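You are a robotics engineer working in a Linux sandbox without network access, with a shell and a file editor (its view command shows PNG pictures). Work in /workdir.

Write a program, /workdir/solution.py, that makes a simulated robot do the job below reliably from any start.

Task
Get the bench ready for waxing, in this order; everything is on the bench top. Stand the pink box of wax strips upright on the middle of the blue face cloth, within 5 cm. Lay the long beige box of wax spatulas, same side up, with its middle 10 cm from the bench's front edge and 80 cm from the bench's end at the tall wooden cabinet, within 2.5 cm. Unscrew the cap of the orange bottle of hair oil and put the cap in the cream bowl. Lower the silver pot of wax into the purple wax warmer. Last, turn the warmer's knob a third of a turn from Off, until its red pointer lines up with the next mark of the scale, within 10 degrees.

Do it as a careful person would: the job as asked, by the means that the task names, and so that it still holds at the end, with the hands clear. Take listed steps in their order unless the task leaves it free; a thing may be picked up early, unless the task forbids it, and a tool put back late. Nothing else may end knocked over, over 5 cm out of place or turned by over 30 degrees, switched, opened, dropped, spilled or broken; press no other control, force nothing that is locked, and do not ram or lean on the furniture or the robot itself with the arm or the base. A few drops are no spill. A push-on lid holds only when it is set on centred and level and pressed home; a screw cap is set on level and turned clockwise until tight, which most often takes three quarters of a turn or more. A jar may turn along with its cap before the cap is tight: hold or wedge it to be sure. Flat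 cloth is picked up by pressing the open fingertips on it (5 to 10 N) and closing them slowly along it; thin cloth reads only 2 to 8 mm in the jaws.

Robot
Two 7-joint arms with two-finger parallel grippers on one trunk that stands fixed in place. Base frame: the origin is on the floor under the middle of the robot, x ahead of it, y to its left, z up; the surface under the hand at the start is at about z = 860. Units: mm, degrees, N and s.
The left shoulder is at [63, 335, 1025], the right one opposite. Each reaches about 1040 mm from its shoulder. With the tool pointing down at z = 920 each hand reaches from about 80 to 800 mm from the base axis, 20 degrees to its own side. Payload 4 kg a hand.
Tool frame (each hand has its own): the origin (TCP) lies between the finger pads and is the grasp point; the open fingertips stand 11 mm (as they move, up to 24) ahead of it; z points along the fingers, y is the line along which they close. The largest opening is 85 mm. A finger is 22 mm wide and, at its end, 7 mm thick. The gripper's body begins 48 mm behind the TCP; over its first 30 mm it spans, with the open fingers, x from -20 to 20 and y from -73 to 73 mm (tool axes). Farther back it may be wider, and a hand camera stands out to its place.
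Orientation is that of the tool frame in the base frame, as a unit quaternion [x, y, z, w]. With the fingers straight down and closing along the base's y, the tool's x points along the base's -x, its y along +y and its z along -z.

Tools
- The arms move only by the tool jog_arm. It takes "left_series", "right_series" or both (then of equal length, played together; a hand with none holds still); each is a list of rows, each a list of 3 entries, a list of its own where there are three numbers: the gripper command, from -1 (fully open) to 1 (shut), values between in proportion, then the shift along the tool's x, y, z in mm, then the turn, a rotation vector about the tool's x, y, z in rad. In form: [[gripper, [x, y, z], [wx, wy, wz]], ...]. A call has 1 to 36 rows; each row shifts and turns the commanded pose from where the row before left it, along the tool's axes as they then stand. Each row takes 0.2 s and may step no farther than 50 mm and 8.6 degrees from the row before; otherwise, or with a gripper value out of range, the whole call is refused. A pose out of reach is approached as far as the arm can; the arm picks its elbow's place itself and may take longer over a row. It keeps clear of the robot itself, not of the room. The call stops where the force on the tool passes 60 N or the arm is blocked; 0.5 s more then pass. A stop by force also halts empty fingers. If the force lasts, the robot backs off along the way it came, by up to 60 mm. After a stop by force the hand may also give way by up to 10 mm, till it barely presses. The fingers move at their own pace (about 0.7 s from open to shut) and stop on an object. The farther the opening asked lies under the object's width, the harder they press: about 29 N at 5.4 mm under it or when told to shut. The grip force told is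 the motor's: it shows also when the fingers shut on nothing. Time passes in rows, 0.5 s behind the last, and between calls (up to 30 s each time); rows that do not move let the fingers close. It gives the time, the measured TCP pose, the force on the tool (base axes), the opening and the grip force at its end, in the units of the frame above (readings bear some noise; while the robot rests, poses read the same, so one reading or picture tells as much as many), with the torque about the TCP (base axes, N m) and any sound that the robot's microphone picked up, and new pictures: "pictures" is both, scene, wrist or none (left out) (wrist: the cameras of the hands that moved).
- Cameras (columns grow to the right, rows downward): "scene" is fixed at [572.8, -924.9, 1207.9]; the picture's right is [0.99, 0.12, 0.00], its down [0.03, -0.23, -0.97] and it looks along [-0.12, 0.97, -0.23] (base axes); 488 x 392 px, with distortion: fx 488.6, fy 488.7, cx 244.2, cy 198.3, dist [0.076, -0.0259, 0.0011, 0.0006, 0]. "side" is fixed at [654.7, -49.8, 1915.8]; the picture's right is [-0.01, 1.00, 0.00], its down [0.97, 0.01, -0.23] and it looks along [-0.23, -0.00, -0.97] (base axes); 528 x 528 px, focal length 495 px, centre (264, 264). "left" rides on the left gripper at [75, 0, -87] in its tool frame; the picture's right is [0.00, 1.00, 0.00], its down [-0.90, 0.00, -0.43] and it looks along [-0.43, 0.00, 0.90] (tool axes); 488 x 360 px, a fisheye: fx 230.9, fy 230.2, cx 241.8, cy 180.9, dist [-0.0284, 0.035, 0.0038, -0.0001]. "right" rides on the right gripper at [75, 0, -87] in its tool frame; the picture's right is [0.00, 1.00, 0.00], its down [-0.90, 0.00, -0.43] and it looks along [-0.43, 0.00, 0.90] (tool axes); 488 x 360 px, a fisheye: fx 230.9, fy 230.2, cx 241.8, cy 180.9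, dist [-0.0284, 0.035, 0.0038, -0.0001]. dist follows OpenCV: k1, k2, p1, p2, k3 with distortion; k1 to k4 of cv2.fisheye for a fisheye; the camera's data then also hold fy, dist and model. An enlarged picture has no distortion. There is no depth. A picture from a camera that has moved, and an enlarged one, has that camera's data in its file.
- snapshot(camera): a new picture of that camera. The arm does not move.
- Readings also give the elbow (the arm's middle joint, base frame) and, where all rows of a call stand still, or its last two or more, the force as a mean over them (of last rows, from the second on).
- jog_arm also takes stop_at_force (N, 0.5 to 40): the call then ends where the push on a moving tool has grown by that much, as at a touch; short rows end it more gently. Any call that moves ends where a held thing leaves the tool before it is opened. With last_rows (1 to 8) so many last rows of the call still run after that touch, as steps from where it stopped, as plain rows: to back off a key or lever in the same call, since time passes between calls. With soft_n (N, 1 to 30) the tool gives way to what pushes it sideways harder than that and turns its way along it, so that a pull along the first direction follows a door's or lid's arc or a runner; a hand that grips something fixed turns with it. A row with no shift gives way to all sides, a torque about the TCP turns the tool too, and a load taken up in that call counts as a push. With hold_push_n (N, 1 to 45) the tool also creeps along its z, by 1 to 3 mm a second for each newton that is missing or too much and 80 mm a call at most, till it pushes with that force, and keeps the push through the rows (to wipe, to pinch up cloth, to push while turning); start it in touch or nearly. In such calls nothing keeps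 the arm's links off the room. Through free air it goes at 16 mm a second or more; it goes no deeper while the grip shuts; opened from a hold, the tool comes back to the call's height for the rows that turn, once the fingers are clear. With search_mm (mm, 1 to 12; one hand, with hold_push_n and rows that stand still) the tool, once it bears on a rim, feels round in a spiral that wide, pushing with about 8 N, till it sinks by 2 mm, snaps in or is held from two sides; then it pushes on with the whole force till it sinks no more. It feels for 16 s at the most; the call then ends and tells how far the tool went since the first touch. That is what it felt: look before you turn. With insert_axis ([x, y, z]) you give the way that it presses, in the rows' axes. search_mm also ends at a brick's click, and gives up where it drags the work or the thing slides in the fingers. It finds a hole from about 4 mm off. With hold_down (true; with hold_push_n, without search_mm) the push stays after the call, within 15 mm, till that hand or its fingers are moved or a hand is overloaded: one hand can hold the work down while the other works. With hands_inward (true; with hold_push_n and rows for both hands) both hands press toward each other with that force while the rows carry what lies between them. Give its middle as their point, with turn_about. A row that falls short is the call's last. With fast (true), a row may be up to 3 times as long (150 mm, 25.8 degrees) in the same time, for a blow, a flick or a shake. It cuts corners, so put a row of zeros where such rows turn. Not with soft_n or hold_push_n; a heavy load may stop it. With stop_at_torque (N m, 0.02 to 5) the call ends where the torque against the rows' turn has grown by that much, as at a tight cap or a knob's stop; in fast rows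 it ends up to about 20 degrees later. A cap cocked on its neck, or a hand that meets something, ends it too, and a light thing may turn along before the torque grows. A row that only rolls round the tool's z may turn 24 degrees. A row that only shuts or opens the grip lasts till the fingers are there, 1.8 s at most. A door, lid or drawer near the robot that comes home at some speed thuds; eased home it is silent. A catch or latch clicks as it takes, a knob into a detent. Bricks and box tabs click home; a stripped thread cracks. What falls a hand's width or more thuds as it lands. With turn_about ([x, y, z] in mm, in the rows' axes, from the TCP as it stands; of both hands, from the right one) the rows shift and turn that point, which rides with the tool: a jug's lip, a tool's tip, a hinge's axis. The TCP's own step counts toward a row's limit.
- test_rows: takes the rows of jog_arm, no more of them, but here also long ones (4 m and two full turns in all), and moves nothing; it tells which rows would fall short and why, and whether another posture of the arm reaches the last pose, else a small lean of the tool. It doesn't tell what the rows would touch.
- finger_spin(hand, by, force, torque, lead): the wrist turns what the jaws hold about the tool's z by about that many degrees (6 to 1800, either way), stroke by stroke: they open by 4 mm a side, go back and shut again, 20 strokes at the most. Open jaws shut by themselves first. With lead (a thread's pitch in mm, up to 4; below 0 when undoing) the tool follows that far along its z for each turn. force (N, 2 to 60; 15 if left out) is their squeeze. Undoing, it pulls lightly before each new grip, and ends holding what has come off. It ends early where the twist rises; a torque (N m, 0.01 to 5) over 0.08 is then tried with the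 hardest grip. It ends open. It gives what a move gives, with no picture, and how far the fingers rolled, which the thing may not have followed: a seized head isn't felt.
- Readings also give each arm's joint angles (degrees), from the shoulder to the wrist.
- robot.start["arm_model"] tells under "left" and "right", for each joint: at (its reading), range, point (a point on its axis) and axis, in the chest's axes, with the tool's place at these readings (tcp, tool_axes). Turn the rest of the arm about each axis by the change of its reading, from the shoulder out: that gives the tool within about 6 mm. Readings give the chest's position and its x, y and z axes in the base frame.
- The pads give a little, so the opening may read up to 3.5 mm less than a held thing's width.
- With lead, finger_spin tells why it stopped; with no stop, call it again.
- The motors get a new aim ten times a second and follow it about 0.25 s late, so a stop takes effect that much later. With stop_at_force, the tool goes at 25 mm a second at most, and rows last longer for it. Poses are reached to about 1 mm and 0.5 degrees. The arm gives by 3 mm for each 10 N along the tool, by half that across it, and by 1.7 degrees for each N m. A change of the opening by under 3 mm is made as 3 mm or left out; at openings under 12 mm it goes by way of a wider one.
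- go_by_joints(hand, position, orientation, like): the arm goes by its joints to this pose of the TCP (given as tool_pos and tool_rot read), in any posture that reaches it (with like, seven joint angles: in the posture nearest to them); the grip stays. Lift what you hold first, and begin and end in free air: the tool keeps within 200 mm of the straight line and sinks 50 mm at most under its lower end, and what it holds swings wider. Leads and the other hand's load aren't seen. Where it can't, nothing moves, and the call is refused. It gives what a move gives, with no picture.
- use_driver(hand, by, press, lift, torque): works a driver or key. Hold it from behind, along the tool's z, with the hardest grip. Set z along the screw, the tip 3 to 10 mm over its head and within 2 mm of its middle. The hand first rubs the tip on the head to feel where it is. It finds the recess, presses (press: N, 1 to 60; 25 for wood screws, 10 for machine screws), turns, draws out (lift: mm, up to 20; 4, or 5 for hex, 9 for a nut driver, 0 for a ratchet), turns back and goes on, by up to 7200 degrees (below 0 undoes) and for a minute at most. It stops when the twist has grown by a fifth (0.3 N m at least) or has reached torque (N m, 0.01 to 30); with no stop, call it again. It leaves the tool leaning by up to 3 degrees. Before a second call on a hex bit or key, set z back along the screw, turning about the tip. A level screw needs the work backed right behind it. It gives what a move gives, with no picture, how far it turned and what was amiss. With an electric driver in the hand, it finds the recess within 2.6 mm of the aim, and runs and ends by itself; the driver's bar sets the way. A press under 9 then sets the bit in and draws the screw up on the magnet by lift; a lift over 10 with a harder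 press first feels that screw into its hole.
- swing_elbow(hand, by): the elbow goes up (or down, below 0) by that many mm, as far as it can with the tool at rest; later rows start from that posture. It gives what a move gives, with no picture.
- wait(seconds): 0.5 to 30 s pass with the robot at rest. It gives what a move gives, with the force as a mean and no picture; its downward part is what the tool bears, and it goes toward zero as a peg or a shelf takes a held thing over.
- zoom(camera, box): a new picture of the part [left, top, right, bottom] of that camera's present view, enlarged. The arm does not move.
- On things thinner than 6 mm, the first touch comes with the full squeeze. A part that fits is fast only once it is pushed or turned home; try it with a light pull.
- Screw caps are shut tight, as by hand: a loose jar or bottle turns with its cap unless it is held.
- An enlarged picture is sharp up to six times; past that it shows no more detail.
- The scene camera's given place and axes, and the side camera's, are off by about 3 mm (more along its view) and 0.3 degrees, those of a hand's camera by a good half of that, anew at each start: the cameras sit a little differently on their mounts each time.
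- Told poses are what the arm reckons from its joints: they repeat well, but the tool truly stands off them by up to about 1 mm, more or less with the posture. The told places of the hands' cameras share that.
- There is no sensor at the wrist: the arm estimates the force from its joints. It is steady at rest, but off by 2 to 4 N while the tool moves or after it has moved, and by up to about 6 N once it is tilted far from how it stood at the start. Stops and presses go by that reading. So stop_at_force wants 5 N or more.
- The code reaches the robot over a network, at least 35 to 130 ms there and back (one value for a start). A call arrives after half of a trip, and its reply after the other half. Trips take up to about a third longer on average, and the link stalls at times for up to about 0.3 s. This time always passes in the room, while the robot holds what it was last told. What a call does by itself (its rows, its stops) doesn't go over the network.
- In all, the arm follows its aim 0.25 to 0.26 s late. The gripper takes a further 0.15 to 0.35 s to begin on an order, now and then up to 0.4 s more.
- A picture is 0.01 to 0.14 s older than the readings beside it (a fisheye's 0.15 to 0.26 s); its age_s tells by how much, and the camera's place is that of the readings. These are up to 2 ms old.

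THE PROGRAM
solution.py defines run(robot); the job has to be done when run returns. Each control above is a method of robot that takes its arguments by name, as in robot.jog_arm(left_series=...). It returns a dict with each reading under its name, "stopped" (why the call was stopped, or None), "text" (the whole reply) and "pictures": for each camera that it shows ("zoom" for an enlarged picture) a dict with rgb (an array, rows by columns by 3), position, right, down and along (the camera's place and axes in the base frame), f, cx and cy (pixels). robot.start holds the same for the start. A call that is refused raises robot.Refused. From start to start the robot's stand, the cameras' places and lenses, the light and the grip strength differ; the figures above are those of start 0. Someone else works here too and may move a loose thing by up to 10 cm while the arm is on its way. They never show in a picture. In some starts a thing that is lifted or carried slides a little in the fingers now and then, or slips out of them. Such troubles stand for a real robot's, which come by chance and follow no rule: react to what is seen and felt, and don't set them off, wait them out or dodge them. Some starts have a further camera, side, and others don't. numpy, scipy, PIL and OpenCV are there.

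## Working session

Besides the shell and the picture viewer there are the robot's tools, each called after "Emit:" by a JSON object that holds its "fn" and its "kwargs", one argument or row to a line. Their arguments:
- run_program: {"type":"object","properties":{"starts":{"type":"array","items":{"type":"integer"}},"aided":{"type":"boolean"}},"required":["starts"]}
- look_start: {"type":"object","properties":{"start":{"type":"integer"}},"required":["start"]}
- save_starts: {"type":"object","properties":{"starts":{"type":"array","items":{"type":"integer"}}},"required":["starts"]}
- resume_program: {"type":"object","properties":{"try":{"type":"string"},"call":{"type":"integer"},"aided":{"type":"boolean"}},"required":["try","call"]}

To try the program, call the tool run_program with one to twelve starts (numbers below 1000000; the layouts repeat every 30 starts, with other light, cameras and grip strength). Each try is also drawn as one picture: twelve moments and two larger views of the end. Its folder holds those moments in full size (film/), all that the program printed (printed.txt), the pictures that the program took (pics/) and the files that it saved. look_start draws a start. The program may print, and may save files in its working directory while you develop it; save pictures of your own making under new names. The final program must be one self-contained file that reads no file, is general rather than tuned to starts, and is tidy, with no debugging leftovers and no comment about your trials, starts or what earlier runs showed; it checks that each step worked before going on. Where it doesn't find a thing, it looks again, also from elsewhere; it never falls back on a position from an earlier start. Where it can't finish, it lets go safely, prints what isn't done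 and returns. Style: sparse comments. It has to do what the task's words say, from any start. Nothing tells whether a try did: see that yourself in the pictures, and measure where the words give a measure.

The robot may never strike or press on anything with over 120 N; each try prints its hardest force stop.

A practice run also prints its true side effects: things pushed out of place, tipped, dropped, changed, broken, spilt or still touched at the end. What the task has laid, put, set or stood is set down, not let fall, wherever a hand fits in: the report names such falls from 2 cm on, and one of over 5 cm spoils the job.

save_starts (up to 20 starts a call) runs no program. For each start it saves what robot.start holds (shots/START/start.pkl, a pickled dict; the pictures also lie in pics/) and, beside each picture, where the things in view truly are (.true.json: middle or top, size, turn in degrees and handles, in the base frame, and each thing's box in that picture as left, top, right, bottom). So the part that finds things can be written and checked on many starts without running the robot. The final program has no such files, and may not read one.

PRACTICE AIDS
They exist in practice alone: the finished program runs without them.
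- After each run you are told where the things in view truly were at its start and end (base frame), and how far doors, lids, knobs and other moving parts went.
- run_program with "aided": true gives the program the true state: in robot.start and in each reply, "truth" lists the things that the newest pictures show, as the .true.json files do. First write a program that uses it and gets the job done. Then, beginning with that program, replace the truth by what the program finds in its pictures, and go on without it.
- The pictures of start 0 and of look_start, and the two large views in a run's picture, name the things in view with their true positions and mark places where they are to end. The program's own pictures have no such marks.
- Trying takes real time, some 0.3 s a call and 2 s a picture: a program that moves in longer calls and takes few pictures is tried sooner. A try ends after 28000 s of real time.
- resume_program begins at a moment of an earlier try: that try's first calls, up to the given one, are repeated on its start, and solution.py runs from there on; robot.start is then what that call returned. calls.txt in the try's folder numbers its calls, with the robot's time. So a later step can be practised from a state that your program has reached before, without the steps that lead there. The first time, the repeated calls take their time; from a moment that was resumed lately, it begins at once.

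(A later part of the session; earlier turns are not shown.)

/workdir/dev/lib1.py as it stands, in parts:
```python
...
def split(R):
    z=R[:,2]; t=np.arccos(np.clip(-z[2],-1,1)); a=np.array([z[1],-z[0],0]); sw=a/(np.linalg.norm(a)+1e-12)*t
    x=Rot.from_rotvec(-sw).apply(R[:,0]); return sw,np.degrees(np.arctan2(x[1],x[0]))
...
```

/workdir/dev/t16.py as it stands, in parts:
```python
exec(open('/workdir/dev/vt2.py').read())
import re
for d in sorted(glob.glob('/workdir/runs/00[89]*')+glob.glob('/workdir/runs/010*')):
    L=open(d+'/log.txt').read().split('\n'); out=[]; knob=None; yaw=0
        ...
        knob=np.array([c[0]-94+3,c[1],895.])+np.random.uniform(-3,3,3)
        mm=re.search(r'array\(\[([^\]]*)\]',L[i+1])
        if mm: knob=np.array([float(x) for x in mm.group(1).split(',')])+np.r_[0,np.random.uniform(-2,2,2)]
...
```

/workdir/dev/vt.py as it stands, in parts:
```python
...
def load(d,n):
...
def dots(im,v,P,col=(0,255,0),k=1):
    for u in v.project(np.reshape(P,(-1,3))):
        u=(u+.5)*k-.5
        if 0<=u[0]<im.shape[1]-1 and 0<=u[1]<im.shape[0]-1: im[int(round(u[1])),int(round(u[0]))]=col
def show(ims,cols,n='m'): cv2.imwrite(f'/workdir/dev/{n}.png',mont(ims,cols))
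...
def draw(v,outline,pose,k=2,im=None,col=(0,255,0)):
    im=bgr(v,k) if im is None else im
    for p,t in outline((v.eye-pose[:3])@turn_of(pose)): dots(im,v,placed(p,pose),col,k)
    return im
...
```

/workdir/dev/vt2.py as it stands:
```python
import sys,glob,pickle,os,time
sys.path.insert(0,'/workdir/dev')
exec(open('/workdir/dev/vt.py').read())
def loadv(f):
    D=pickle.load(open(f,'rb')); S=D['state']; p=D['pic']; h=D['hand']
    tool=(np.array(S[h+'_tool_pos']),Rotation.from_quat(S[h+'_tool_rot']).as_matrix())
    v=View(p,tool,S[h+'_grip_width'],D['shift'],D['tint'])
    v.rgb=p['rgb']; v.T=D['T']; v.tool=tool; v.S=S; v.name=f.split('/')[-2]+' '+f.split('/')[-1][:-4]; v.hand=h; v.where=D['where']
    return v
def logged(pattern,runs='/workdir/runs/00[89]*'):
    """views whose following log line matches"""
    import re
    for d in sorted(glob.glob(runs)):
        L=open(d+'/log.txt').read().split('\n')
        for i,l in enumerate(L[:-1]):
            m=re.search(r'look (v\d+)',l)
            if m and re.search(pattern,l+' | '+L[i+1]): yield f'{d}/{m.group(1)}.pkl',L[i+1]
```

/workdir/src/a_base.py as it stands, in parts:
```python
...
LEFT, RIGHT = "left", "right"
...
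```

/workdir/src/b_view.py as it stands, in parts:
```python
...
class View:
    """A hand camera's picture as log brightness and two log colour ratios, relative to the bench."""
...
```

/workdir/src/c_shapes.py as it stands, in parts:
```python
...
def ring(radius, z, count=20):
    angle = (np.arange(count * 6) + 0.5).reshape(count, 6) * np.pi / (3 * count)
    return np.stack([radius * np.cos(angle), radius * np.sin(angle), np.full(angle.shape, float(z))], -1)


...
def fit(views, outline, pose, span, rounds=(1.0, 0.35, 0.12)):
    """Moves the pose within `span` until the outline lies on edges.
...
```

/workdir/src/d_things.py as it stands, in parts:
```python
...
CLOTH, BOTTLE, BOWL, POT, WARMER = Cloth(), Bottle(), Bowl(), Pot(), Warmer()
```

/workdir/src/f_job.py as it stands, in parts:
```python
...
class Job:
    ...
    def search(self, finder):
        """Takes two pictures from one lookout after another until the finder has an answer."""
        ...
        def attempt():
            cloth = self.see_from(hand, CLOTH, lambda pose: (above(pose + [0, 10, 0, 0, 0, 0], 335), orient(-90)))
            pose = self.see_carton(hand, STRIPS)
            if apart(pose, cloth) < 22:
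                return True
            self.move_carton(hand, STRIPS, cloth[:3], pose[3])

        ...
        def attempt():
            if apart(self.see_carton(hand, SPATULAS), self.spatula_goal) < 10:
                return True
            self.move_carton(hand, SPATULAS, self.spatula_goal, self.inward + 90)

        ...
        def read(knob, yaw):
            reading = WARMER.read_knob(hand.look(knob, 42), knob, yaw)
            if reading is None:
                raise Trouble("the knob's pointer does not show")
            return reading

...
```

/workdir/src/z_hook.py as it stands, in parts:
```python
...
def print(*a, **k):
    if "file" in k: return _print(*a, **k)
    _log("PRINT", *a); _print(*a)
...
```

```bash
cd /workdir && for s in 21 22 23 24; do echo == $s; n=$(grep -n "INJECTED" runs/010_start$s/log.txt | head -1 | cut -d: -f1); sed -n "$((n-3)),\$p" runs/010_start$s/log.txt | grep -v "lookout\|look v" | cut -c1-200 | head -26; done; grep -h "TRUTH hair oil bottle \[" runs/00[89]*/log.txt runs/010_start1*/log.txt runs/010_start25/log.txt
```

```text
== 21
141 unscrew<attempt<open_bottle r [ 529.3 -221.2 1073.5] F [ 0.7 -1.3 -1.6] w 28.8 45.0 J [-23  48 -89  70  50 102 170]
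143    TRUTH hair oil bottle cap [530.0, -221.0, 1055.0] -> [530.0, -296.0, 1055.0] -140.0 0
148    TRUTH hair oil bottle cap [530.0, -296.0, 1055.0] -> [522.0, -280.0, 870.0] -141.0 0
148 INJECTED
148 unscrew<attempt<open_bottle r [ 529.8 -296.5 1073.3] F [0.1 1.  0.2] w 0.0 31.3 J [-33  50 -94  72  52 104 175]
148 PRINT Trying again: it slipped out of the fingers
150 let_go<open_bottle r [ 529.6 -296.4 1133.4] F [ 0.6  1.2 -1.9] w 0.0 30.9 J [ -29   51 -103   62   58  117  175]
152 let_go<open_bottle r [ 529.5 -296.4 1133.2] F [ 0.7  1.2 -1.8] w 85.1 0.1 J [ -29   51 -103   62   58  117  175]
167 park<open_bottle r [ 299.7 -300.3 1199.8] F [-0.3 -0.1  0.8] w 85.1 0.1 J [  8 -32  -3 107   4  74 -11]
168 grip<let_go<open_bottle l [ 529.9 -218.2  921.8] F [ 1.4 -3.4  1.2] w 48.3 0.1 J [  8  58 -47  81 -23  23 -98]
170 let_go<open_bottle l [ 529.8 -169.1  956.6] F [ 1.1 -4.2  0.7] w 48.3 0.1 J [  2  54 -49  85 -24  26 -96]
172 let_go<open_bottle l [ 529.3 -169.  1130.2] F [ 1.3 -3.4  0.6] w 85.1 0.0 J [   5   39  -44   70  -24   47 -112]
181 see_bowl<attempt<open_bottle r [ 501.4 -349.  1130.9] F [-0.8 -0.9  1. ] w 85.1 0.0 J [  -4   18   -2   70    1   93 -100]
182 see_bowl<attempt<open_bottle r [ 501.9 -348.4 1065.2] F [-0.7  0.7 -0.3] w 85.1 0.0 J [  -4   18   -2   81    0   81 -101]
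182     find bowl [ 501.8 -350.4  906.     0.     0.     0. ] score 0.77 ERR [ 1.8 -0.4] z 883.0 yaw -90.0 tilt 0
182     loose_cap [ 523.3 -278.4  872. ] 
184 pick_up_cap<attempt<open_bottle r [ 501.3 -348.  1129.5] F [-1.3 -1.4 -0.5] w 52.5 0.1 J [  -4   18   -2   70    0   92 -100]
186 pick_up_cap<attempt<open_bottle r [ 523.8 -278.  1130.1] F [-1.2 -0.5 -0.2] w 52.5 0.0 J [   6   21    0   64    0   94 -126]
187 pick_up_cap<attempt<open_bottle r [ 523.2 -278.8 1072.2] F [-0.3  1.4  2.2] w 52.5 0.0 J [   6   21    0   75    0   84 -126]
187     loose_cap [ 522.9 -279.   872. ] 
188 pick_up_cap<attempt<open_bottle r [ 523.3 -279.1  941.4] F [1.4 0.8 2.5] w 52.5 0.0 J [   6   27   -1   92    1   61 -127]
188     loose_cap [ 523.2 -278.6  872. ] 
190 pick_up_cap<attempt<open_bottle r [ 523.7 -278.2  936.1] F [ 0.4 -0.1  7.5] w 52.5 0.1 J [   5   27   -1   93    0   60 -127]
191 pick_up_cap<attempt<open_bottle r [ 524.1 -277.9  936.1] F [ 0.6 -0.6  2.1] w 52.5 0.0 J [   5   27   -1   93    0   60 -126] stopped in row 3 (right hand): the force on the tool changed by as muc
191 PRINT Trying again: a finger met something at the cap
193 let_go<open_bottle r [ 522.9 -278.6  995.6] F [ 0.2 -1.6 -1.2] w 52.5 0.1 J [   6   24    0   86    0   70 -127]
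== 22
174 unscrew<attempt<open_bottle r [ 531.  -269.6 1054.2] F [ 0.2  0.4 -0.7] w 28.9 33.7 J [-29  39 -72  74  37  91 173]
175    TRUTH hair oil bottle cap [530.0, -270.0, 1036.0] -> [530.0, -270.0, 1055.0] -150.0 0
180    TRUTH hair oil bottle cap [530.0, -270.0, 1055.0] -> [584.0, -263.0, 870.0] -151.0 0
180 INJECTED
180 unscrew<attempt<open_bottle r [ 591.3 -270.2 1043.8] F [2.1 2.3 1.2] w 0.0 22.7 J [-22  47 -71  62  44  96 175]
180 PRINT Trying again: it slipped out of the fingers
182 let_go<open_bottle r [ 590.7 -270.4 1104.1] F [1.9 1.1 0. ] w 0.0 23.2 J [-20  49 -82  51  52 109 175]
183 let_go<open_bottle r [ 591.  -270.7 1129.2] F [0.2 1.5 0.4] w 85.3 0.1 J [-17  51 -89  45  59 116 175]
198 park<open_bottle r [ 300.6 -300.2 1200.4] F [-0.1  0.3 -1.6] w 85.3 0.2 J [  8 -32  -4 107   5  74 -12]
199 grip<let_go<open_bottle l [ 528.7 -272.1  921.7] F [0.7 1.6 1.4] w 48.9 0.0 J [  16   60  -44   73  -20   23 -103]
200 let_go<open_bottle l [ 529.2 -221.5  956.6] F [-0.1  1.3  2.7] w 48.9 0.1 J [   9   55  -47   79  -22   26 -102]
202 let_go<open_bottle l [ 528.4 -222.3 1129.9] F [-0.4  3.2  0.9] w 84.8 0.0 J [  13   42  -41   64  -21   47 -118]
211 see_bowl<attempt<open_bottle r [ 500.1 -398.1 1130.4] F [-0.1  1.1  0.3] w 85.3 0.1 J [ -7  18   4  69  -1  93 -93]
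212 see_bowl<attempt<open_bottle r [ 500.2 -398.6 1064.7] F [ 1.1  2.1 -0.2] w 85.3 0.2 J [ -6  19   4  80  -1  81 -93]
212     find bowl [ 501.4 -399.2  906.     0.     0.     0. ] score 0.72 ERR [1.4 0.8] z 883.0 yaw -90.0 tilt 0
212     loose_cap [ 584.  -262.4  872. ] 
214 pick_up_cap<attempt<open_bottle r [ 499.7 -398.7 1130.6] F [ 0.9  1.7 -2.3] w 52.5 0.1 J [ -6  18   4  69  -1  92 -93]
216 pick_up_cap<attempt<open_bottle r [ 574.1 -337.1 1129.5] F [ 0.8  1.  -1.4] w 52.5 0.0 J [  1  40   4  34  -1 117 -55]
216 PRINT Trying again: the right arm fell short
218 let_go<open_bottle r [ 574.  -337.3 1129.3] F [ 0.8  0.9 -1.5] w 85.3 0.1 J [  1  40   4  34  -1 117 -55]
222 let_go<open_bottle l [ 299.7  299.6 1200.3] F [-1.3  2.7  0.9] w 84.8 0.0 J [-11 -33  -8 107  -6  74   3]
227 see_bowl<attempt<open_bottle r [ 501.8 -398.7 1129.9] F [ 0.4  2.  -0.6] w 85.3 0.1 J [ -8  19   2  68   0  93 -93]
228 see_bowl<attempt<open_bottle r [ 501.3 -399.9 1064.8] F [1.1 0.2 0.7] w 85.3 0.0 J [ -8  19   2  80  -1  81 -93]
228     find bowl [ 501.5 -399.6  906.     0.     0.     0. ] score 0.71 ERR [1.5 0.4] z 883.0 yaw -90.0 tilt 0
228     loose_cap [ 583.6 -263.6  872. ] 
230 pick_up_cap<attempt<open_bottle r [ 501.3 -399.3 1130.1] F [ 0.   1.6 -1. ] w 52.5 0.0 J [ -7  18   2  69  -1  93 -93]
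== 23
149 unscrew<attempt<open_bottle r [ 530.3 -221.3 1053.1] F [-0.7  2.   1.2] w 28.8 36.9 J [-23  42 -75  73  40  93 176]
151    TRUTH hair oil bottle cap [531.0, -221.0, 1035.0] -> [531.0, -221.0, 1055.0] -140.0 0
156    TRUTH hair oil bottle cap [531.0, -221.0, 1055.0] -> [584.0, -276.0, 870.0] -140.0 0
156 INJECTED
156 unscrew<attempt<open_bottle r [ 579.5 -271.1 1012.6] F [0.4 0.2 0.8] w 0.0 24.6 J [-27  56 -87  70  56  99 175]
156 PRINT Trying again: it slipped out of the fingers
157 let_go<open_bottle r [ 580.2 -272.  1072.6] F [-1.7  1.9 -0.5] w 0.0 24.9 J [-23  57 -99  60  64 112 175]
158 let_go<open_bottle r [ 579.  -271.8 1098.5] F [-0.4  2.4 -0.5] w 70.4 0.0 J [ -21   58 -104   56   68  118  176]
159 let_go r [ 577.3 -270.7 1104.9] F [-1.5  1.4  0.1] w 85.2 0.0 J [ -21   57 -104   56   67  118  176]
159 PRINT Could not draw back: the right arm fell short
160 grip<let_go l [ 530.5 -219.7  922.3] F [-0.3 -0.9 -1. ] w 48.8 0.1 J [ 12  56 -39  81 -38  25 -87]
162 let_go l [ 530.4 -169.8  956.9] F [-0.5 -2.1 -1.2] w 48.8 0.1 J [  6  50 -40  85 -39  29 -86]
164 let_go l [ 529.7 -169.7 1129.2] F [ 0.  -0.8 -1. ] w 85.2 0.1 J [  10   36  -33   70  -34   50 -107]
169 PRINT Stopped, because the right arm fell short. Not done: unscrew the bottle's cap and put it in the bowl; lower the pot into the warmer; turn the warmer's knob; check that the boxes have stayed 
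== 24
141 unscrew<attempt<open_bottle r [ 529.9 -270.9 1052.3] F [ 1.5  1.2 -1.4] w 28.9 41.9 J [-30  41 -76  75  39  92 171]
142    TRUTH hair oil bottle cap [530.0, -271.0, 1035.0] -> [530.0, -271.0, 1055.0] -150.0 0
147    TRUTH hair oil bottle cap [530.0, -271.0, 1055.0] -> [563.0, -266.0, 874.0] -164.0 90
147 INJECTED
147 unscrew<attempt<open_bottle r [ 538.1 -279.2 1071.9] F [-0.6  0.4 -1. ] w 0.0 28.8 J [-29  41 -75  70  39  96 173]
147 PRINT Trying again: it slipped out of the fingers
148 let_go<open_bottle r [ 538.7 -279.3 1132.5] F [ 1.7  0.  -0.4] w 0.0 28.8 J [-26  40 -78  59  41 106 175]
150 let_go<open_bottle r [ 538.7 -279.5 1132.5] F [ 1.5  0.4 -1. ] w 85.1 0.0 J [-26  40 -78  59  41 106 175]
163 park<open_bottle r [ 299.8 -299.6 1200.1] F [0.3 0.9 0.2] w 85.1 0.1 J [  8 -32  -3 107   5  74 -12]
164 grip<let_go<open_bottle l [ 529.6 -271.3  922.4] F [ 1.7 -0.6  2.9] w 49.8 0.1 J [ 20  57 -33  74 -41  27 -89]
166 let_go<open_bottle l [ 529.7 -221.7  957.1] F [1.  0.3 2.3] w 49.8 0.0 J [ 14  51 -35  79 -41  30 -88]
167 let_go<open_bottle l [ 529.7 -221.7 1129.7] F [ 1.3 -0.7  1.1] w 85.1 0.0 J [  20   38  -25   64  -36   50 -109]
176 see_bowl<attempt<open_bottle r [ 501.4 -400.2 1130.2] F [0.6 0.3 0.2] w 85.1 0.0 J [ -6  18   5  69  -1  93 -92]
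178 see_bowl<attempt<open_bottle r [ 500.3 -401.  1064.7] F [ 1.5  0.8 -0.4] w 85.1 0.1 J [ -6  18   5  81  -2  81 -91]
178     find bowl [ 500.6 -399.9  906.     0.     0.     0. ] score 0.73 ERR [0.6 0.1] z 883.0 yaw -90.0 tilt 0
178     loose_cap None 
180 let_go<search<attempt r [ 499.6 -401.  1125.3] F [-0.6  2.1 -1.2] w 85.1 0.1 J [ -6  18   5  70  -2  91 -91]
180 let_go<search<attempt r [ 499.4 -400.9 1129.5] F [-0.5  0.6 -1.9] w 85.1 0.1 J [ -6  18   5  70  -2  92 -91]
186 let_go<search<attempt l [ 300.1  299.5 1200. ] F [-0.3 -0.8  1.6] w 85.1 0.1 J [  7 -32  -4 107   4  74 -11]
191     loose_cap None 
195     loose_cap None 
201     loose_cap [ 563.5 -265.6  872. ] 
204 pick_up_cap<attempt<open_bottle r [ 552.2 -266.  1148.1] F [ 1.1 -0.2 -1.1] w 52.4 0.1 J [ 10  37   4  37   0 117   0]
204 PRINT Trying again: the right arm fell short
205 let_go<open_bottle r [ 552.1 -266.2 1149.2] F [ 0.7 -0.2 -0.5] w 85.1 0.0 J [ 10  37   4  36   0 118   0]
208 let_go<open_bottle l [ 299.3  299.8 1199.6] F [ 0.2  0.9 -0.7] w 85.1 0.0 J [  7 -32  -4 107   3  74 -10]
260    TRUTH hair oil bottle [532.0, -270.0, 940.0] -> [526.0, -273.0, 942.0] -91.0 4
262    TRUTH hair oil bottle [526.0, -273.0, 942.0] -> [526.0, -274.0, 946.0] -91.0 4
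263    TRUTH hair oil bottle [526.0, -274.0, 946.0] -> [528.0, -270.0, 940.0] -91.0 1
242    TRUTH hair oil bottle [531.0, -221.0, 940.0] -> [527.0, -222.0, 941.0] -90.0 3
244    TRUTH hair oil bottle [527.0, -222.0, 941.0] -> [526.0, -223.0, 945.0] -90.0 4
246    TRUTH hair oil bottle [526.0, -223.0, 945.0] -> [531.0, -222.0, 941.0] -90.0 3
247    TRUTH hair oil bottle [531.0, -222.0, 941.0] -> [531.0, -219.0, 940.0] -90.0 1
```

```bash
cd /workdir && grep -c "TRUTH hair oil bottle \[" runs/00[89]*/log.txt runs/010_start1*/log.txt runs/010_start25/log.txt | grep -v ":0"; grep -h "fingers rolled" runs/00[89]*/log.txt runs/010*/log.txt | cut -c1-250 | awk '{$1="";$2="";print}' | sed 's/.*F \[/F [/'; grep -h -A1 "look v.* r unscrew<attempt" runs/00[89]*/log.txt runs/010*/log.txt | grep judge | sed 's/.*score/score/'
```

```text
runs/009_start11/log.txt:3
runs/009_start17/log.txt:4
F [ 0.6 -2.1 2. ] w 28.8 33.7 J [ -6 30 -12 67 6 83 155] fingers rolled: -430.0 strokes: 3 stopped: it has come off its thread and is still held
F [-0.4 0.2 -1.7] w 28.8 38.9 J [-10 17 -15 88 4 76 155] fingers rolled: -430.0 strokes: 3 stopped: it has come off its thread and is still held
F [-0.8 -0.8 0. ] w 28.8 27.7 J [-158 -35 -134 67 -24 87 169] fingers rolled: -420.0 strokes: 3 stopped: it has come off its thread and is still held
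F [-0.2 0.1 0.4] w 28.8 35.6 J [-31 55 -97 77 56 103 158] fingers rolled: -300.0 strokes: 2 stopped: it has come off its thread and is still held
F [1. 0.6 1.4] w 28.6 24.6 J [ -8 16 -12 88 4 75 155] fingers rolled: -430.0 strokes: 3 stopped: it has come off its thread and is still held
F [0.6 0.6 0.7] w 28.6 30.1 J [-16 34 -34 66 18 85 175] fingers rolled: -280.0 strokes: 2 stopped: it has come off its thread and is still held
F [-1.5 0.5 -1.3] w 28.8 45.5 J [-24 45 -79 75 44 93 172] fingers rolled: -310.0 strokes: 2 stopped: it has come off its thread and is still held
F [-1.5 1.4 -0.3] w 28.8 21.4 J [-30 39 -71 76 36 89 172] fingers rolled: -300.0 strokes: 2 stopped: it has come off its thread and is still held
F [-0.3 -0.4 -1. ] w 28.8 21.7 J [ -6 30 -13 67 7 83 154] fingers rolled: -430.0 strokes: 3 stopped: it has come off its thread and is still held
F [ 0.7 -0.1 -0.9] w 28.8 30.9 J [-24 46 -82 75 46 94 170] fingers rolled: -310.0 strokes: 2 stopped: it has come off its thread and is still held
F [ 0. 2.6 -0.6] w 28.9 24.8 J [ -6 25 -20 78 9 79 156] fingers rolled: -440.0 strokes: 3 stopped: it has come off its thread and is still held
F [ 0.1 -0.9 0. ] w 28.8 32.8 J [-23 42 -73 74 39 91 176] fingers rolled: -310.0 strokes: 2 stopped: it has come off its thread and is still held
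F [-0.8 -0.2 -1.4] w 28.8 20.7 J [-23 42 -75 75 41 91 174] fingers rolled: -310.0 strokes: 2 stopped: it has come off its thread and is still held
F [-1.1 -0.4 0.8] w 28.8 36.0 J [-31 54 -95 76 56 102 159] fingers rolled: -300.0 strokes: 2 stopped: it has come off its thread and is still held
F [-2.4 1.1 0.4] w 28.8 22.2 J [-29 39 -71 77 37 88 173] fingers rolled: -300.0 strokes: 2 stopped: it has come off its thread and is still held
F [-0.6 -0.4 0.2] w 28.8 38.6 J [-147 -29 -132 76 -21 84 163] fingers rolled: -420.0 strokes: 3 stopped: it has come off its thread and is still held
F [-1.8 -1.6 -1.8] w 0.0 31.4 J [ -1 24 -14 79 6 78 47] fingers rolled: -191.0 strokes: 2 stopped: the grip shut on nothing
F [-1.5 -1.3 -1.7] w 0.0 31.3 J [ -1 24 -14 79 6 78 47] fingers rolled: 0.0 strokes: 0 stopped: the jaws are shut, and hold nothing
F [-1.6 -1.3 -1.8] w 0.0 31.4 J [ -1 24 -14 79 6 78 47] fingers rolled: 0.0 strokes: 0 stopped: the jaws are shut, and hold nothing
F [ 0.8 0. -1.9] w 28.8 44.7 J [-24 50 -88 75 51 98 167] fingers rolled: -310.0 strokes: 2 stopped: it has come off its thread and is still held
F [0.2 0. 0.2] w 28.9 34.0 J [-29 40 -72 76 37 89 172] fingers rolled: -300.0 strokes: 2 stopped: it has come off its thread and is still held
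F [-1.9 1.3 1. ] w 28.8 36.5 J [-23 42 -74 75 40 90 176] fingers rolled: -310.0 strokes: 2 stopped: it has come off its thread and is still held
F [ 1.1 1.2 -2. ] w 28.9 41.7 J [-30 40 -72 77 37 89 172] fingers rolled: -300.0 strokes: 2 stopped: it has come off its thread and is still held
F [ 0.6 1.3 -1.2] w 28.9 36.1 J [-145 -28 -139 75 -18 83 164] fingers rolled: -431.0 strokes: 3 stopped: it has come off its thread and is still held
score 0.39 ERR [-1.  -0.3] z 940.0 yaw -90.0 tilt 0
score 0.45 ERR [0.4 0. ] z 940.0 yaw -90.0 tilt 0
score 0.42 ERR [ 0.4 -1.9] z 940.0 yaw -90.0 tilt 0
score 0.36 ERR [ 0.  -0.4] z 940.0 yaw -90.0 tilt 0
score 0.38 ERR [-1.1  1.4] z 940.0 yaw -90.0 tilt 0
score 0.36 ERR [1.  5.3] z 940.0 yaw -90.0 tilt 0
score 0.40 ERR [-0.5  0.5] z 940.0 yaw -90.0 tilt 0
score 0.39 ERR [ 0.3 -0.5] z 940.0 yaw -90.0 tilt 0
score 0.40 ERR [-0.6 -1.5] z 940.0 yaw -90.0 tilt 0
score 0.40 ERR [-0.5 -1.1] z 940.0 yaw -90.0 tilt 0
score 0.42 ERR [0.2 0. ] z 940.0 yaw -90.0 tilt 0
score 0.39 ERR [ 1.4 -0.4] z 940.0 yaw -90.0 tilt 0
score 0.38 ERR [-0.3 -0.9] z 940.0 yaw -90.0 tilt 0
score 0.36 ERR [ 0.7 -0.8] z 940.0 yaw -90.0 tilt 0
score 0.41 ERR [0.6 0.6] z 940.0 yaw -90.0 tilt 0
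score 0.44 ERR [1.1 0.4] z 940.0 yaw -90.0 tilt 0
score 0.36 ERR [0.2 3.5] z 940.0 yaw -90.0 tilt 0
score 0.39 ERR [-0.1 -1. ] z 940.0 yaw -90.0 tilt 0
score 0.40 ERR [0.2 0.9] z 940.0 yaw -90.0 tilt 0
score 0.40 ERR [ 1.6 -1. ] z 940.0 yaw -90.0 tilt 0
score 0.42 ERR [-1.1 -0.9] z 940.0 yaw -90.0 tilt 0
score 0.34 ERR [ 0.6 -1.2] z 940.0 yaw -90.0 tilt 0
```

```bash
cd /workdir && cat > dev/t17.py <<'E'
exec(open('/workdir/dev/vt2.py').read())
import re
ims=[]
for runs in ('/workdir/runs/00[89]*','/workdir/runs/010*'):
  for f,l in logged(r'r unscrew<attempt.*judge bottle',runs):
    v=loadv(f); p=np.array([float(x) for x in re.search(r'\[([^\]]*)\]',l).group(1).split()])
    im=draw(v,BOTTLE.outline,p,k=1); t=np.array(v.T['hair oil bottle cap']['centre'],float)
    dots(im,v,ring(13.5,0,10)+[t[0],t[1],t[2]+10],(255,0,0))
    im=cv2.resize(im,(300,300)); cv2.putText(im,l.split('ERR')[1].split('z')[0],(3,290),0,0.45,(0,255,0),1); ims.append(im)
show(ims[:20],5)
E
python3 dev/t17.py
```

```text
(no output)
```

View /workdir/dev/m.png

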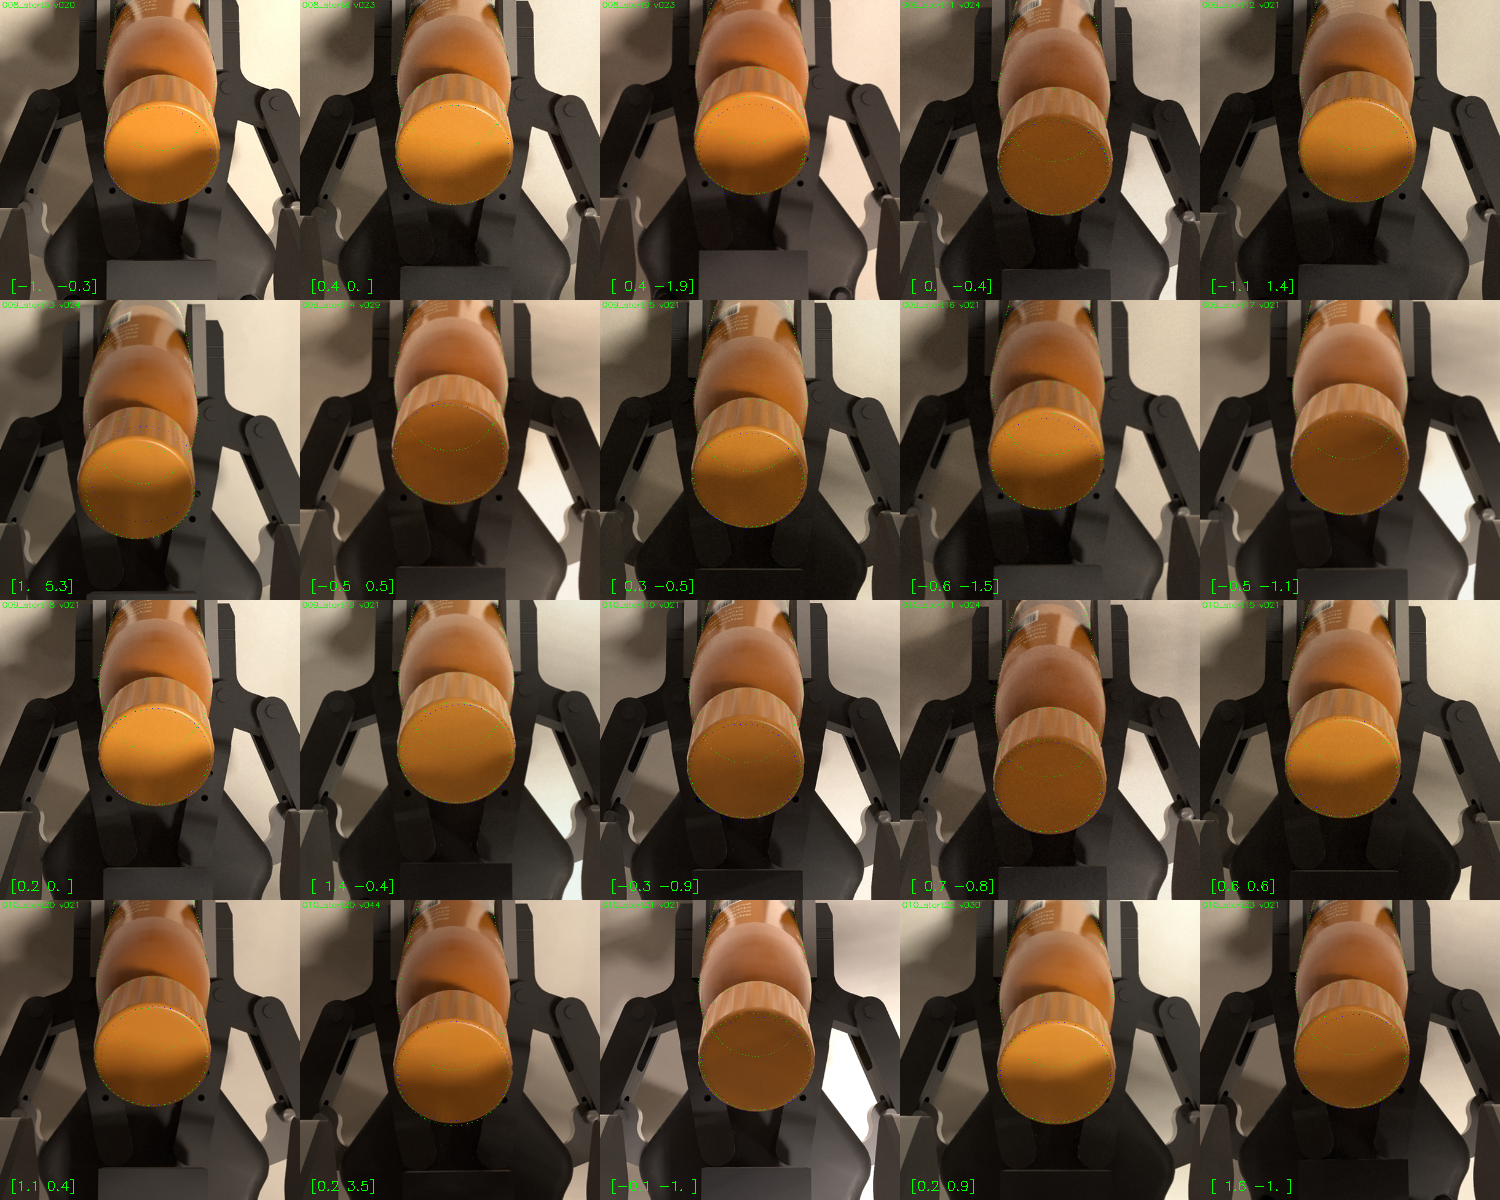

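```bash
cd /workdir && grep -n "ERR" runs/009_start13/log.txt | cut -c1-150 | head -50; cat > dev/t18.py <<'E'
exec(open('/workdir/dev/vt2.py').read())
for n in range(40):
    S=pickle.load(open(f'/workdir/shots/{n}/start.pkl','rb')); out=[]
    for h in (LEFT,RIGHT):
        tool=(np.array(S[h+'_tool_pos']),Rotation.from_quat(S[h+'_tool_rot']).as_matrix())
        told = np.r_[tool[0], Rotation.from_matrix(tool[1]).as_euler("ZYX", degrees=True)]
        seen, strength = fit([View(S['pictures'][h])], finger_outline, told, [6, 6, 7, 0, 0, 0])
        out+=[(told - seen)[:3] @ tool[1], round(strength,2)]
    print(n,*out)
E
python3 dev/t18.py
```

```text
10:19     find box of wax strips [ 440.1   71.4 1010.    90.5    0.     0. ] score 0.65 ERR [0.1 1.4] z 935.0 yaw -90.0 tilt 0
11:19     find face cloth [461.2 352.4 864.   -1.4   0.    0. ] score 0.74 ERR [0.2 3.4] z 863.0 yaw None tilt None
12:19     find box of wax spatulas [ 480.5 -117.3  910.    90.     0.     0. ] score 0.59 ERR [0.5 2.7] z 885.0 yaw -90.0 tilt 0
13:19     find bottle [ 583.1 -320.7 1025.     0.     0.     0. ] score 0.72 ERR [ 3.1 -0.7] z 940.0 yaw -90.0 tilt 0
14:19     find bowl [ 551.2 -446.8  906.     0.     0.     0. ] score 0.61 ERR [1.2 3.2] z 883.0 yaw -90.0 tilt 0
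15:19     find wax pot [648.5   3.3 918.    0.    0.    0. ] score 0.79 ERR [-0.5  3.3] z 889.0 yaw -90.0 tilt 0
16:19     find wax warmer [904.1 -34.2 962.    2.6   0.    0. ] score 0.66 ERR [4.1 5.8] z 920.0 yaw -90.0 tilt None
19:34     find face cloth [460.8 350.1 864.   -1.4   0.    0. ] score 0.76 ERR [-0.2  1.1] z 863.0 yaw None tilt None
22:36     find box of wax strips [ 440.    70.7 1010.    90.     0.     0. ] score 0.75 ERR [0.  0.7] z 935.0 yaw -90.0 tilt 0
25:38     judge box of wax strips [ 439.3   70.2 1010.    90.     0.     0. ] score 0.72 ERR [-0.7  0.2] z 935.0 yaw -90.0 tilt 0
28:42     judge box of wax strips [ 439.5   70.2 1010.    89.8    0.     0. ] score 0.70 ERR [-0.5  0.2] z 935.0 yaw -90.0 tilt 0
40:55     find face cloth [462.1 354.6 864.   -1.4   0.    0. ] score 0.68 ERR [1.1 5.6] z 863.0 yaw None tilt None
43:56     find box of wax strips [ 460.4  350.4 1010.   -90.4    0.     0. ] score 0.86 ERR [0.4 0.4] z 940.0 yaw -90.0 tilt 0
50:66     find box of wax spatulas [ 480.3 -117.4  910.    90.     0.     0. ] score 0.72 ERR [0.3 2.6] z 885.0 yaw -90.0 tilt 0
54:68     judge box of wax spatulas [ 482.3 -117.4  910.    89.8    0.     0. ] score 0.01 ERR [-44.7  28.6] z 885.0 yaw -89.0 tilt 0
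60:73     find box of wax spatulas [ 529.2 -143.1  910.    90.5    0.     0. ] score 0.64 ERR [2.2 2.9] z 885.0 yaw -89.0 tilt 0
65:78     find box of wax spatulas [ 529.  -143.4  910.    90.2    0.     0. ] score 0.74 ERR [2.  2.6] z 885.0 yaw -89.0 tilt 0
68:80     judge box of wax spatulas [ 528.5 -144.1  910.    90.5    0.     0. ] score 0.69 ERR [1.5 1.9] z 885.0 yaw -89.0 tilt 0
71:82     judge box of wax spatulas [ 528.2 -143.9  910.    90.4    0.     0. ] score 0.74 ERR [1.2 2.1] z 885.0 yaw -89.0 tilt 0
83:95     find box of wax spatulas [ 421.2 -301.9  910.    90.1    0.     0. ] score 0.73 ERR [2.2 2.1] z 885.0 yaw -90.0 tilt 0
87:102     find bottle [ 580.7 -315.2 1025.     0.     0.     0. ] score 0.64 ERR [0.7 4.8] z 940.0 yaw -90.0 tilt 0
92:108     find bottle [ 579.4 -318.3 1025.     0.     0.     0. ] score 0.68 ERR [-0.6  1.7] z 940.0 yaw -90.0 tilt 0
96:112     find bottle [ 579.4 -314.1 1025.     0.     0.     0. ] score 0.65 ERR [-0.6  5.9] z 940.0 yaw -90.0 tilt 0
100:116     judge bottle [ 579.6 -319.8 1025.     0.     0.     0. ] score 0.55 ERR [-0.4  0.2] z 940.0 yaw -90.0 tilt 0
105:121     judge bottle [ 582.  -314.7 1025.     0.     0.     0. ] score 0.36 ERR [1.  5.3] z 940.0 yaw -90.0 tilt 0
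118:147     find bowl [ 553.1 -448.9  906.     0.     0.     0. ] score 0.70 ERR [3.1 1.1] z 883.0 yaw -90.0 tilt 0
122:150     find bowl [ 436.7 -353.9  906.     0.     0.     0. ] score 0.59 ERR [-113.3   96.1] z 883.0 yaw -90.0 tilt 0
128:154     find bowl [ 553.  -446.8  906.     0.     0.     0. ] score 0.61 ERR [3.  3.2] z 883.0 yaw -90.0 tilt 0
132:156     find bowl [ 554.1 -448.8  906.     0.     0.     0. ] score 0.69 ERR [4.1 1.2] z 883.0 yaw -90.0 tilt 0
136:159     find bowl [ 553.2 -449.7  906.     0.     0.     0. ] score 0.51 ERR [3.2 0.3] z 883.0 yaw -90.0 tilt 0
146:168     find bowl [ 553.7 -448.6  906.     0.     0.     0. ] score 0.62 ERR [3.7 1.4] z 883.0 yaw -90.0 tilt 0
155:186     find wax warmer [901.3 -37.7 962.    0.    0.    0. ] score 0.69 ERR [1.3 2.3] z 911.0 yaw -90.0 tilt 0
157:186     judge wax pot [894.7 -38.8 993.2   0.    6.1  -2.1] score 0.00 ERR [245.7 -38.8] z 889.0 yaw -90.0 tilt 0
162:191     find wax pot [651.6   2.8 918.    0.    0.    0. ] score 0.87 ERR [2.6 2.8] z 889.0 yaw -90.0 tilt 0
167:193     judge wax pot [652.6   3.2 918.    0.    0.    0. ] score 0.81 ERR [3.6 3.2] z 889.0 yaw -90.0 tilt 0
171:196     judge wax pot [652.9   3.6 918.    0.    0.    0. ] score 0.78 ERR [3.9 3.6] z 889.0 yaw -90.0 tilt 0
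175:200     judge wax pot [648.5   0.2 923.5   0.   -1.7   4.5] score 0.83 ERR [ 0.6 -1.2] z 889.0 yaw -92.0 tilt 0
184:210     find wax warmer [901.5 -37.3 962.    0.    0.    0. ] score 0.73 ERR [1.5 2.7] z 911.0 yaw -90.0 tilt 0
186:210     judge wax pot [894.8 -38.7 994.    0.    6.4  -2. ] score 0.00 ERR [237.7 -32.2] z 889.0 yaw -109.0 tilt 0
191:216     find wax pot [659.7  -4.2 918.    0.    0.    0. ] score 0.87 ERR [2.6 2.4] z 889.0 yaw -109.0 tilt 0
196:218     judge wax pot [661.2  -4.8 918.    0.    0.    0. ] score 0.85 ERR [4.1 1.7] z 889.0 yaw -109.0 tilt 0
200:222     judge wax pot [660.8  -3.8 918.    0.    0.    0. ] score 0.78 ERR [3.7 2.8] z 889.0 yaw -109.0 tilt 0
205:224     judge wax pot [661.7  -5.2 934.6   0.    2.4   0.3] score 0.81 ERR [3.7 2.6] z 903.0 yaw -110.0 tilt 0
211:231     judge wax pot [ 901.8  -37.  1044.     0.    -1.3   -0.2] score 0.84 ERR [1.3 2.4] z 1009.0 yaw -105.0 tilt 2
217:235     judge wax pot [899.7 -37.  983.9   0.   -0.2   0.5] score 0.84 ERR [3.  1.2] z 949.0 yaw -101.0 tilt 0
224:242     find wax warmer [902.9 -37.6 962.    0.    0.    0. ] score 0.68 ERR [2.9 2.4] z 911.0 yaw -90.0 tilt 0
226:242     judge wax pot [899.6 -36.5 983.8   0.    1.2   0.3] score 0.86 ERR [1.8 2.4] z 949.0 yaw -100.0 tilt 0
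229:244     find wax warmer [902.  -37.5 962.    0.    0.    0. ] score 0.70 ERR [2.  2.5] z 911.0 yaw -90.0 tilt 0
234:252     find wax warmer [904.7 -39.1 962.   -0.4   0.    0. ] score 0.65 ERR [4.7 0.9] z 911.0 yaw -90.0 tilt 0
265:289     find box of wax strips [ 461.1  351.4 1010.   -89.9    0.     0. ] score 0.82 ERR [1.1 1.4] z 940.0 yaw -90.0 tilt 0
0 [ 1.77  0.64 -0.08] 0.83 [ 1.09  0.59 -1.38] 0.87
1 [-0.25  1.04  0.84] 0.85 [ 0.13 -0.2   1.92] 0.85
2 [ 0.99 -1.37 -0.87] 0.85 [1.62 0.48 5.33] 0.87
3 [ 0.24 -0.85  0.76] 0.87 [3.21 1.15 0.13] 0.87
4 [-0.97  0.13 -3.54] 0.87 [0.49 1.3  0.65] 0.88
5 [0.32 0.25 0.09] 0.86 [-0.54  0.1  -1.01] 0.88
6 [-2.59 -0.66  1.61] 0.86 [0.04 2.3  0.99] 0.88
7 [0.78 0.57 1.22] 0.87 [ 0.12 -1.23  0.64] 0.88
8 [ 0.11  1.23 -0.71] 0.87 [-1.14  0.47  2.1 ] 0.86
9 [-1.67  1.07  2.37] 0.88 [-1.42 -0.31 -2.69] 0.86
10 [ 1.54  1.16 -1.54] 0.88 [1.62 0.79 1.2 ] 0.86
11 [ 2.27 -0.04 -2.19] 0.85 [ 2.96 -0.75 -1.45] 0.86
12 [-0.27 -0.4  -0.51] 0.84 [-0.72 -1.17  0.99] 0.86
13 [-1.13  1.11  1.58] 0.87 [1.1  1.24 0.21] 0.87
14 [-1.95 -0.79  0.41] 0.88 [-0.5   0.23 -1.14] 0.85
15 [-0.32  0.63  2.83] 0.86 [0.02 1.48 0.3 ] 0.87
16 [1.58 0.71 2.3 ] 0.87 [ 1.76  1.61 -1.67] 0.85
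17 [ 1.11  1.44 -2.21] 0.85 [0.66 0.94 2.89] 0.86
18 [ 1.    1.62 -3.  ] 0.85 [ 1.77 -1.46 -2.39] 0.88
19 [-0.16 -1.44  1.55] 0.85 [-1.2  -1.24  0.6 ] 0.87
20 [-1.35 -1.26  0.72] 0.82 [ 0.07 -1.47  1.32] 0.86
21 [ 0.47  1.97 -1.72] 0.88 [ 1.12  0.1  -0.19] 0.87
22 [ 0.55 -0.12 -1.85] 0.84 [-0.69 -1.4   2.03] 0.86
23 [-0.24 -0.34  0.77] 0.86 [-0.41 -0.41 -1.3 ] 0.88
24 [-0.85 -1.2   2.62] 0.85 [0.11 2.27 0.57] 0.86
25 [-1.2   0.29  2.45] 0.87 [ 0.3  -1.93  2.38] 0.84
26 [-0.83 -0.76 -0.11] 0.86 [-0.63  0.34  2.26] 0.85
27 [ 1.06  1.09 -0.31] 0.87 [ 1.73  3.14 -1.11] 0.87
28 [ 1.02 -0.32 -2.82] 0.85 [-1.54 -0.69  1.55] 0.87
29 [-0.46 -1.64  2.33] 0.85 [-1.77  0.74  1.12] 0.86
30 [ 0.07 -0.84  0.16] 0.86 [0.02 0.32 2.41] 0.84
31 [ 1.18 -2.01 -0.72] 0.85 [-1.83  1.41  0.87] 0.87
32 [ 0.33 -0.17  0.18] 0.84 [-2.06 -0.43  2.66] 0.85
33 [-1.72 -1.45  1.34] 0.86 [-0.38  0.2  -1.22] 0.87
34 [ 1.97  1.49 -0.83] 0.87 [ 0.09 -2.32 -2.87] 0.85
35 [ 2.15  0.48 -3.24] 0.87 [0.28 0.85 1.85] 0.87
36 [ 0.47 -2.46 -1.04] 0.87 [-2.49 -0.    1.85] 0.84
37 [ 0.58  0.54 -0.43] 0.84 [-1.22  2.54 -1.77] 0.84
38 [ 1.54  0.96 -0.74] 0.86 [ 0.45  0.84 -0.47] 0.86
39 [0.1  1.06 1.71] 0.86 [-0.03  0.78  1.91] 0.85
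```

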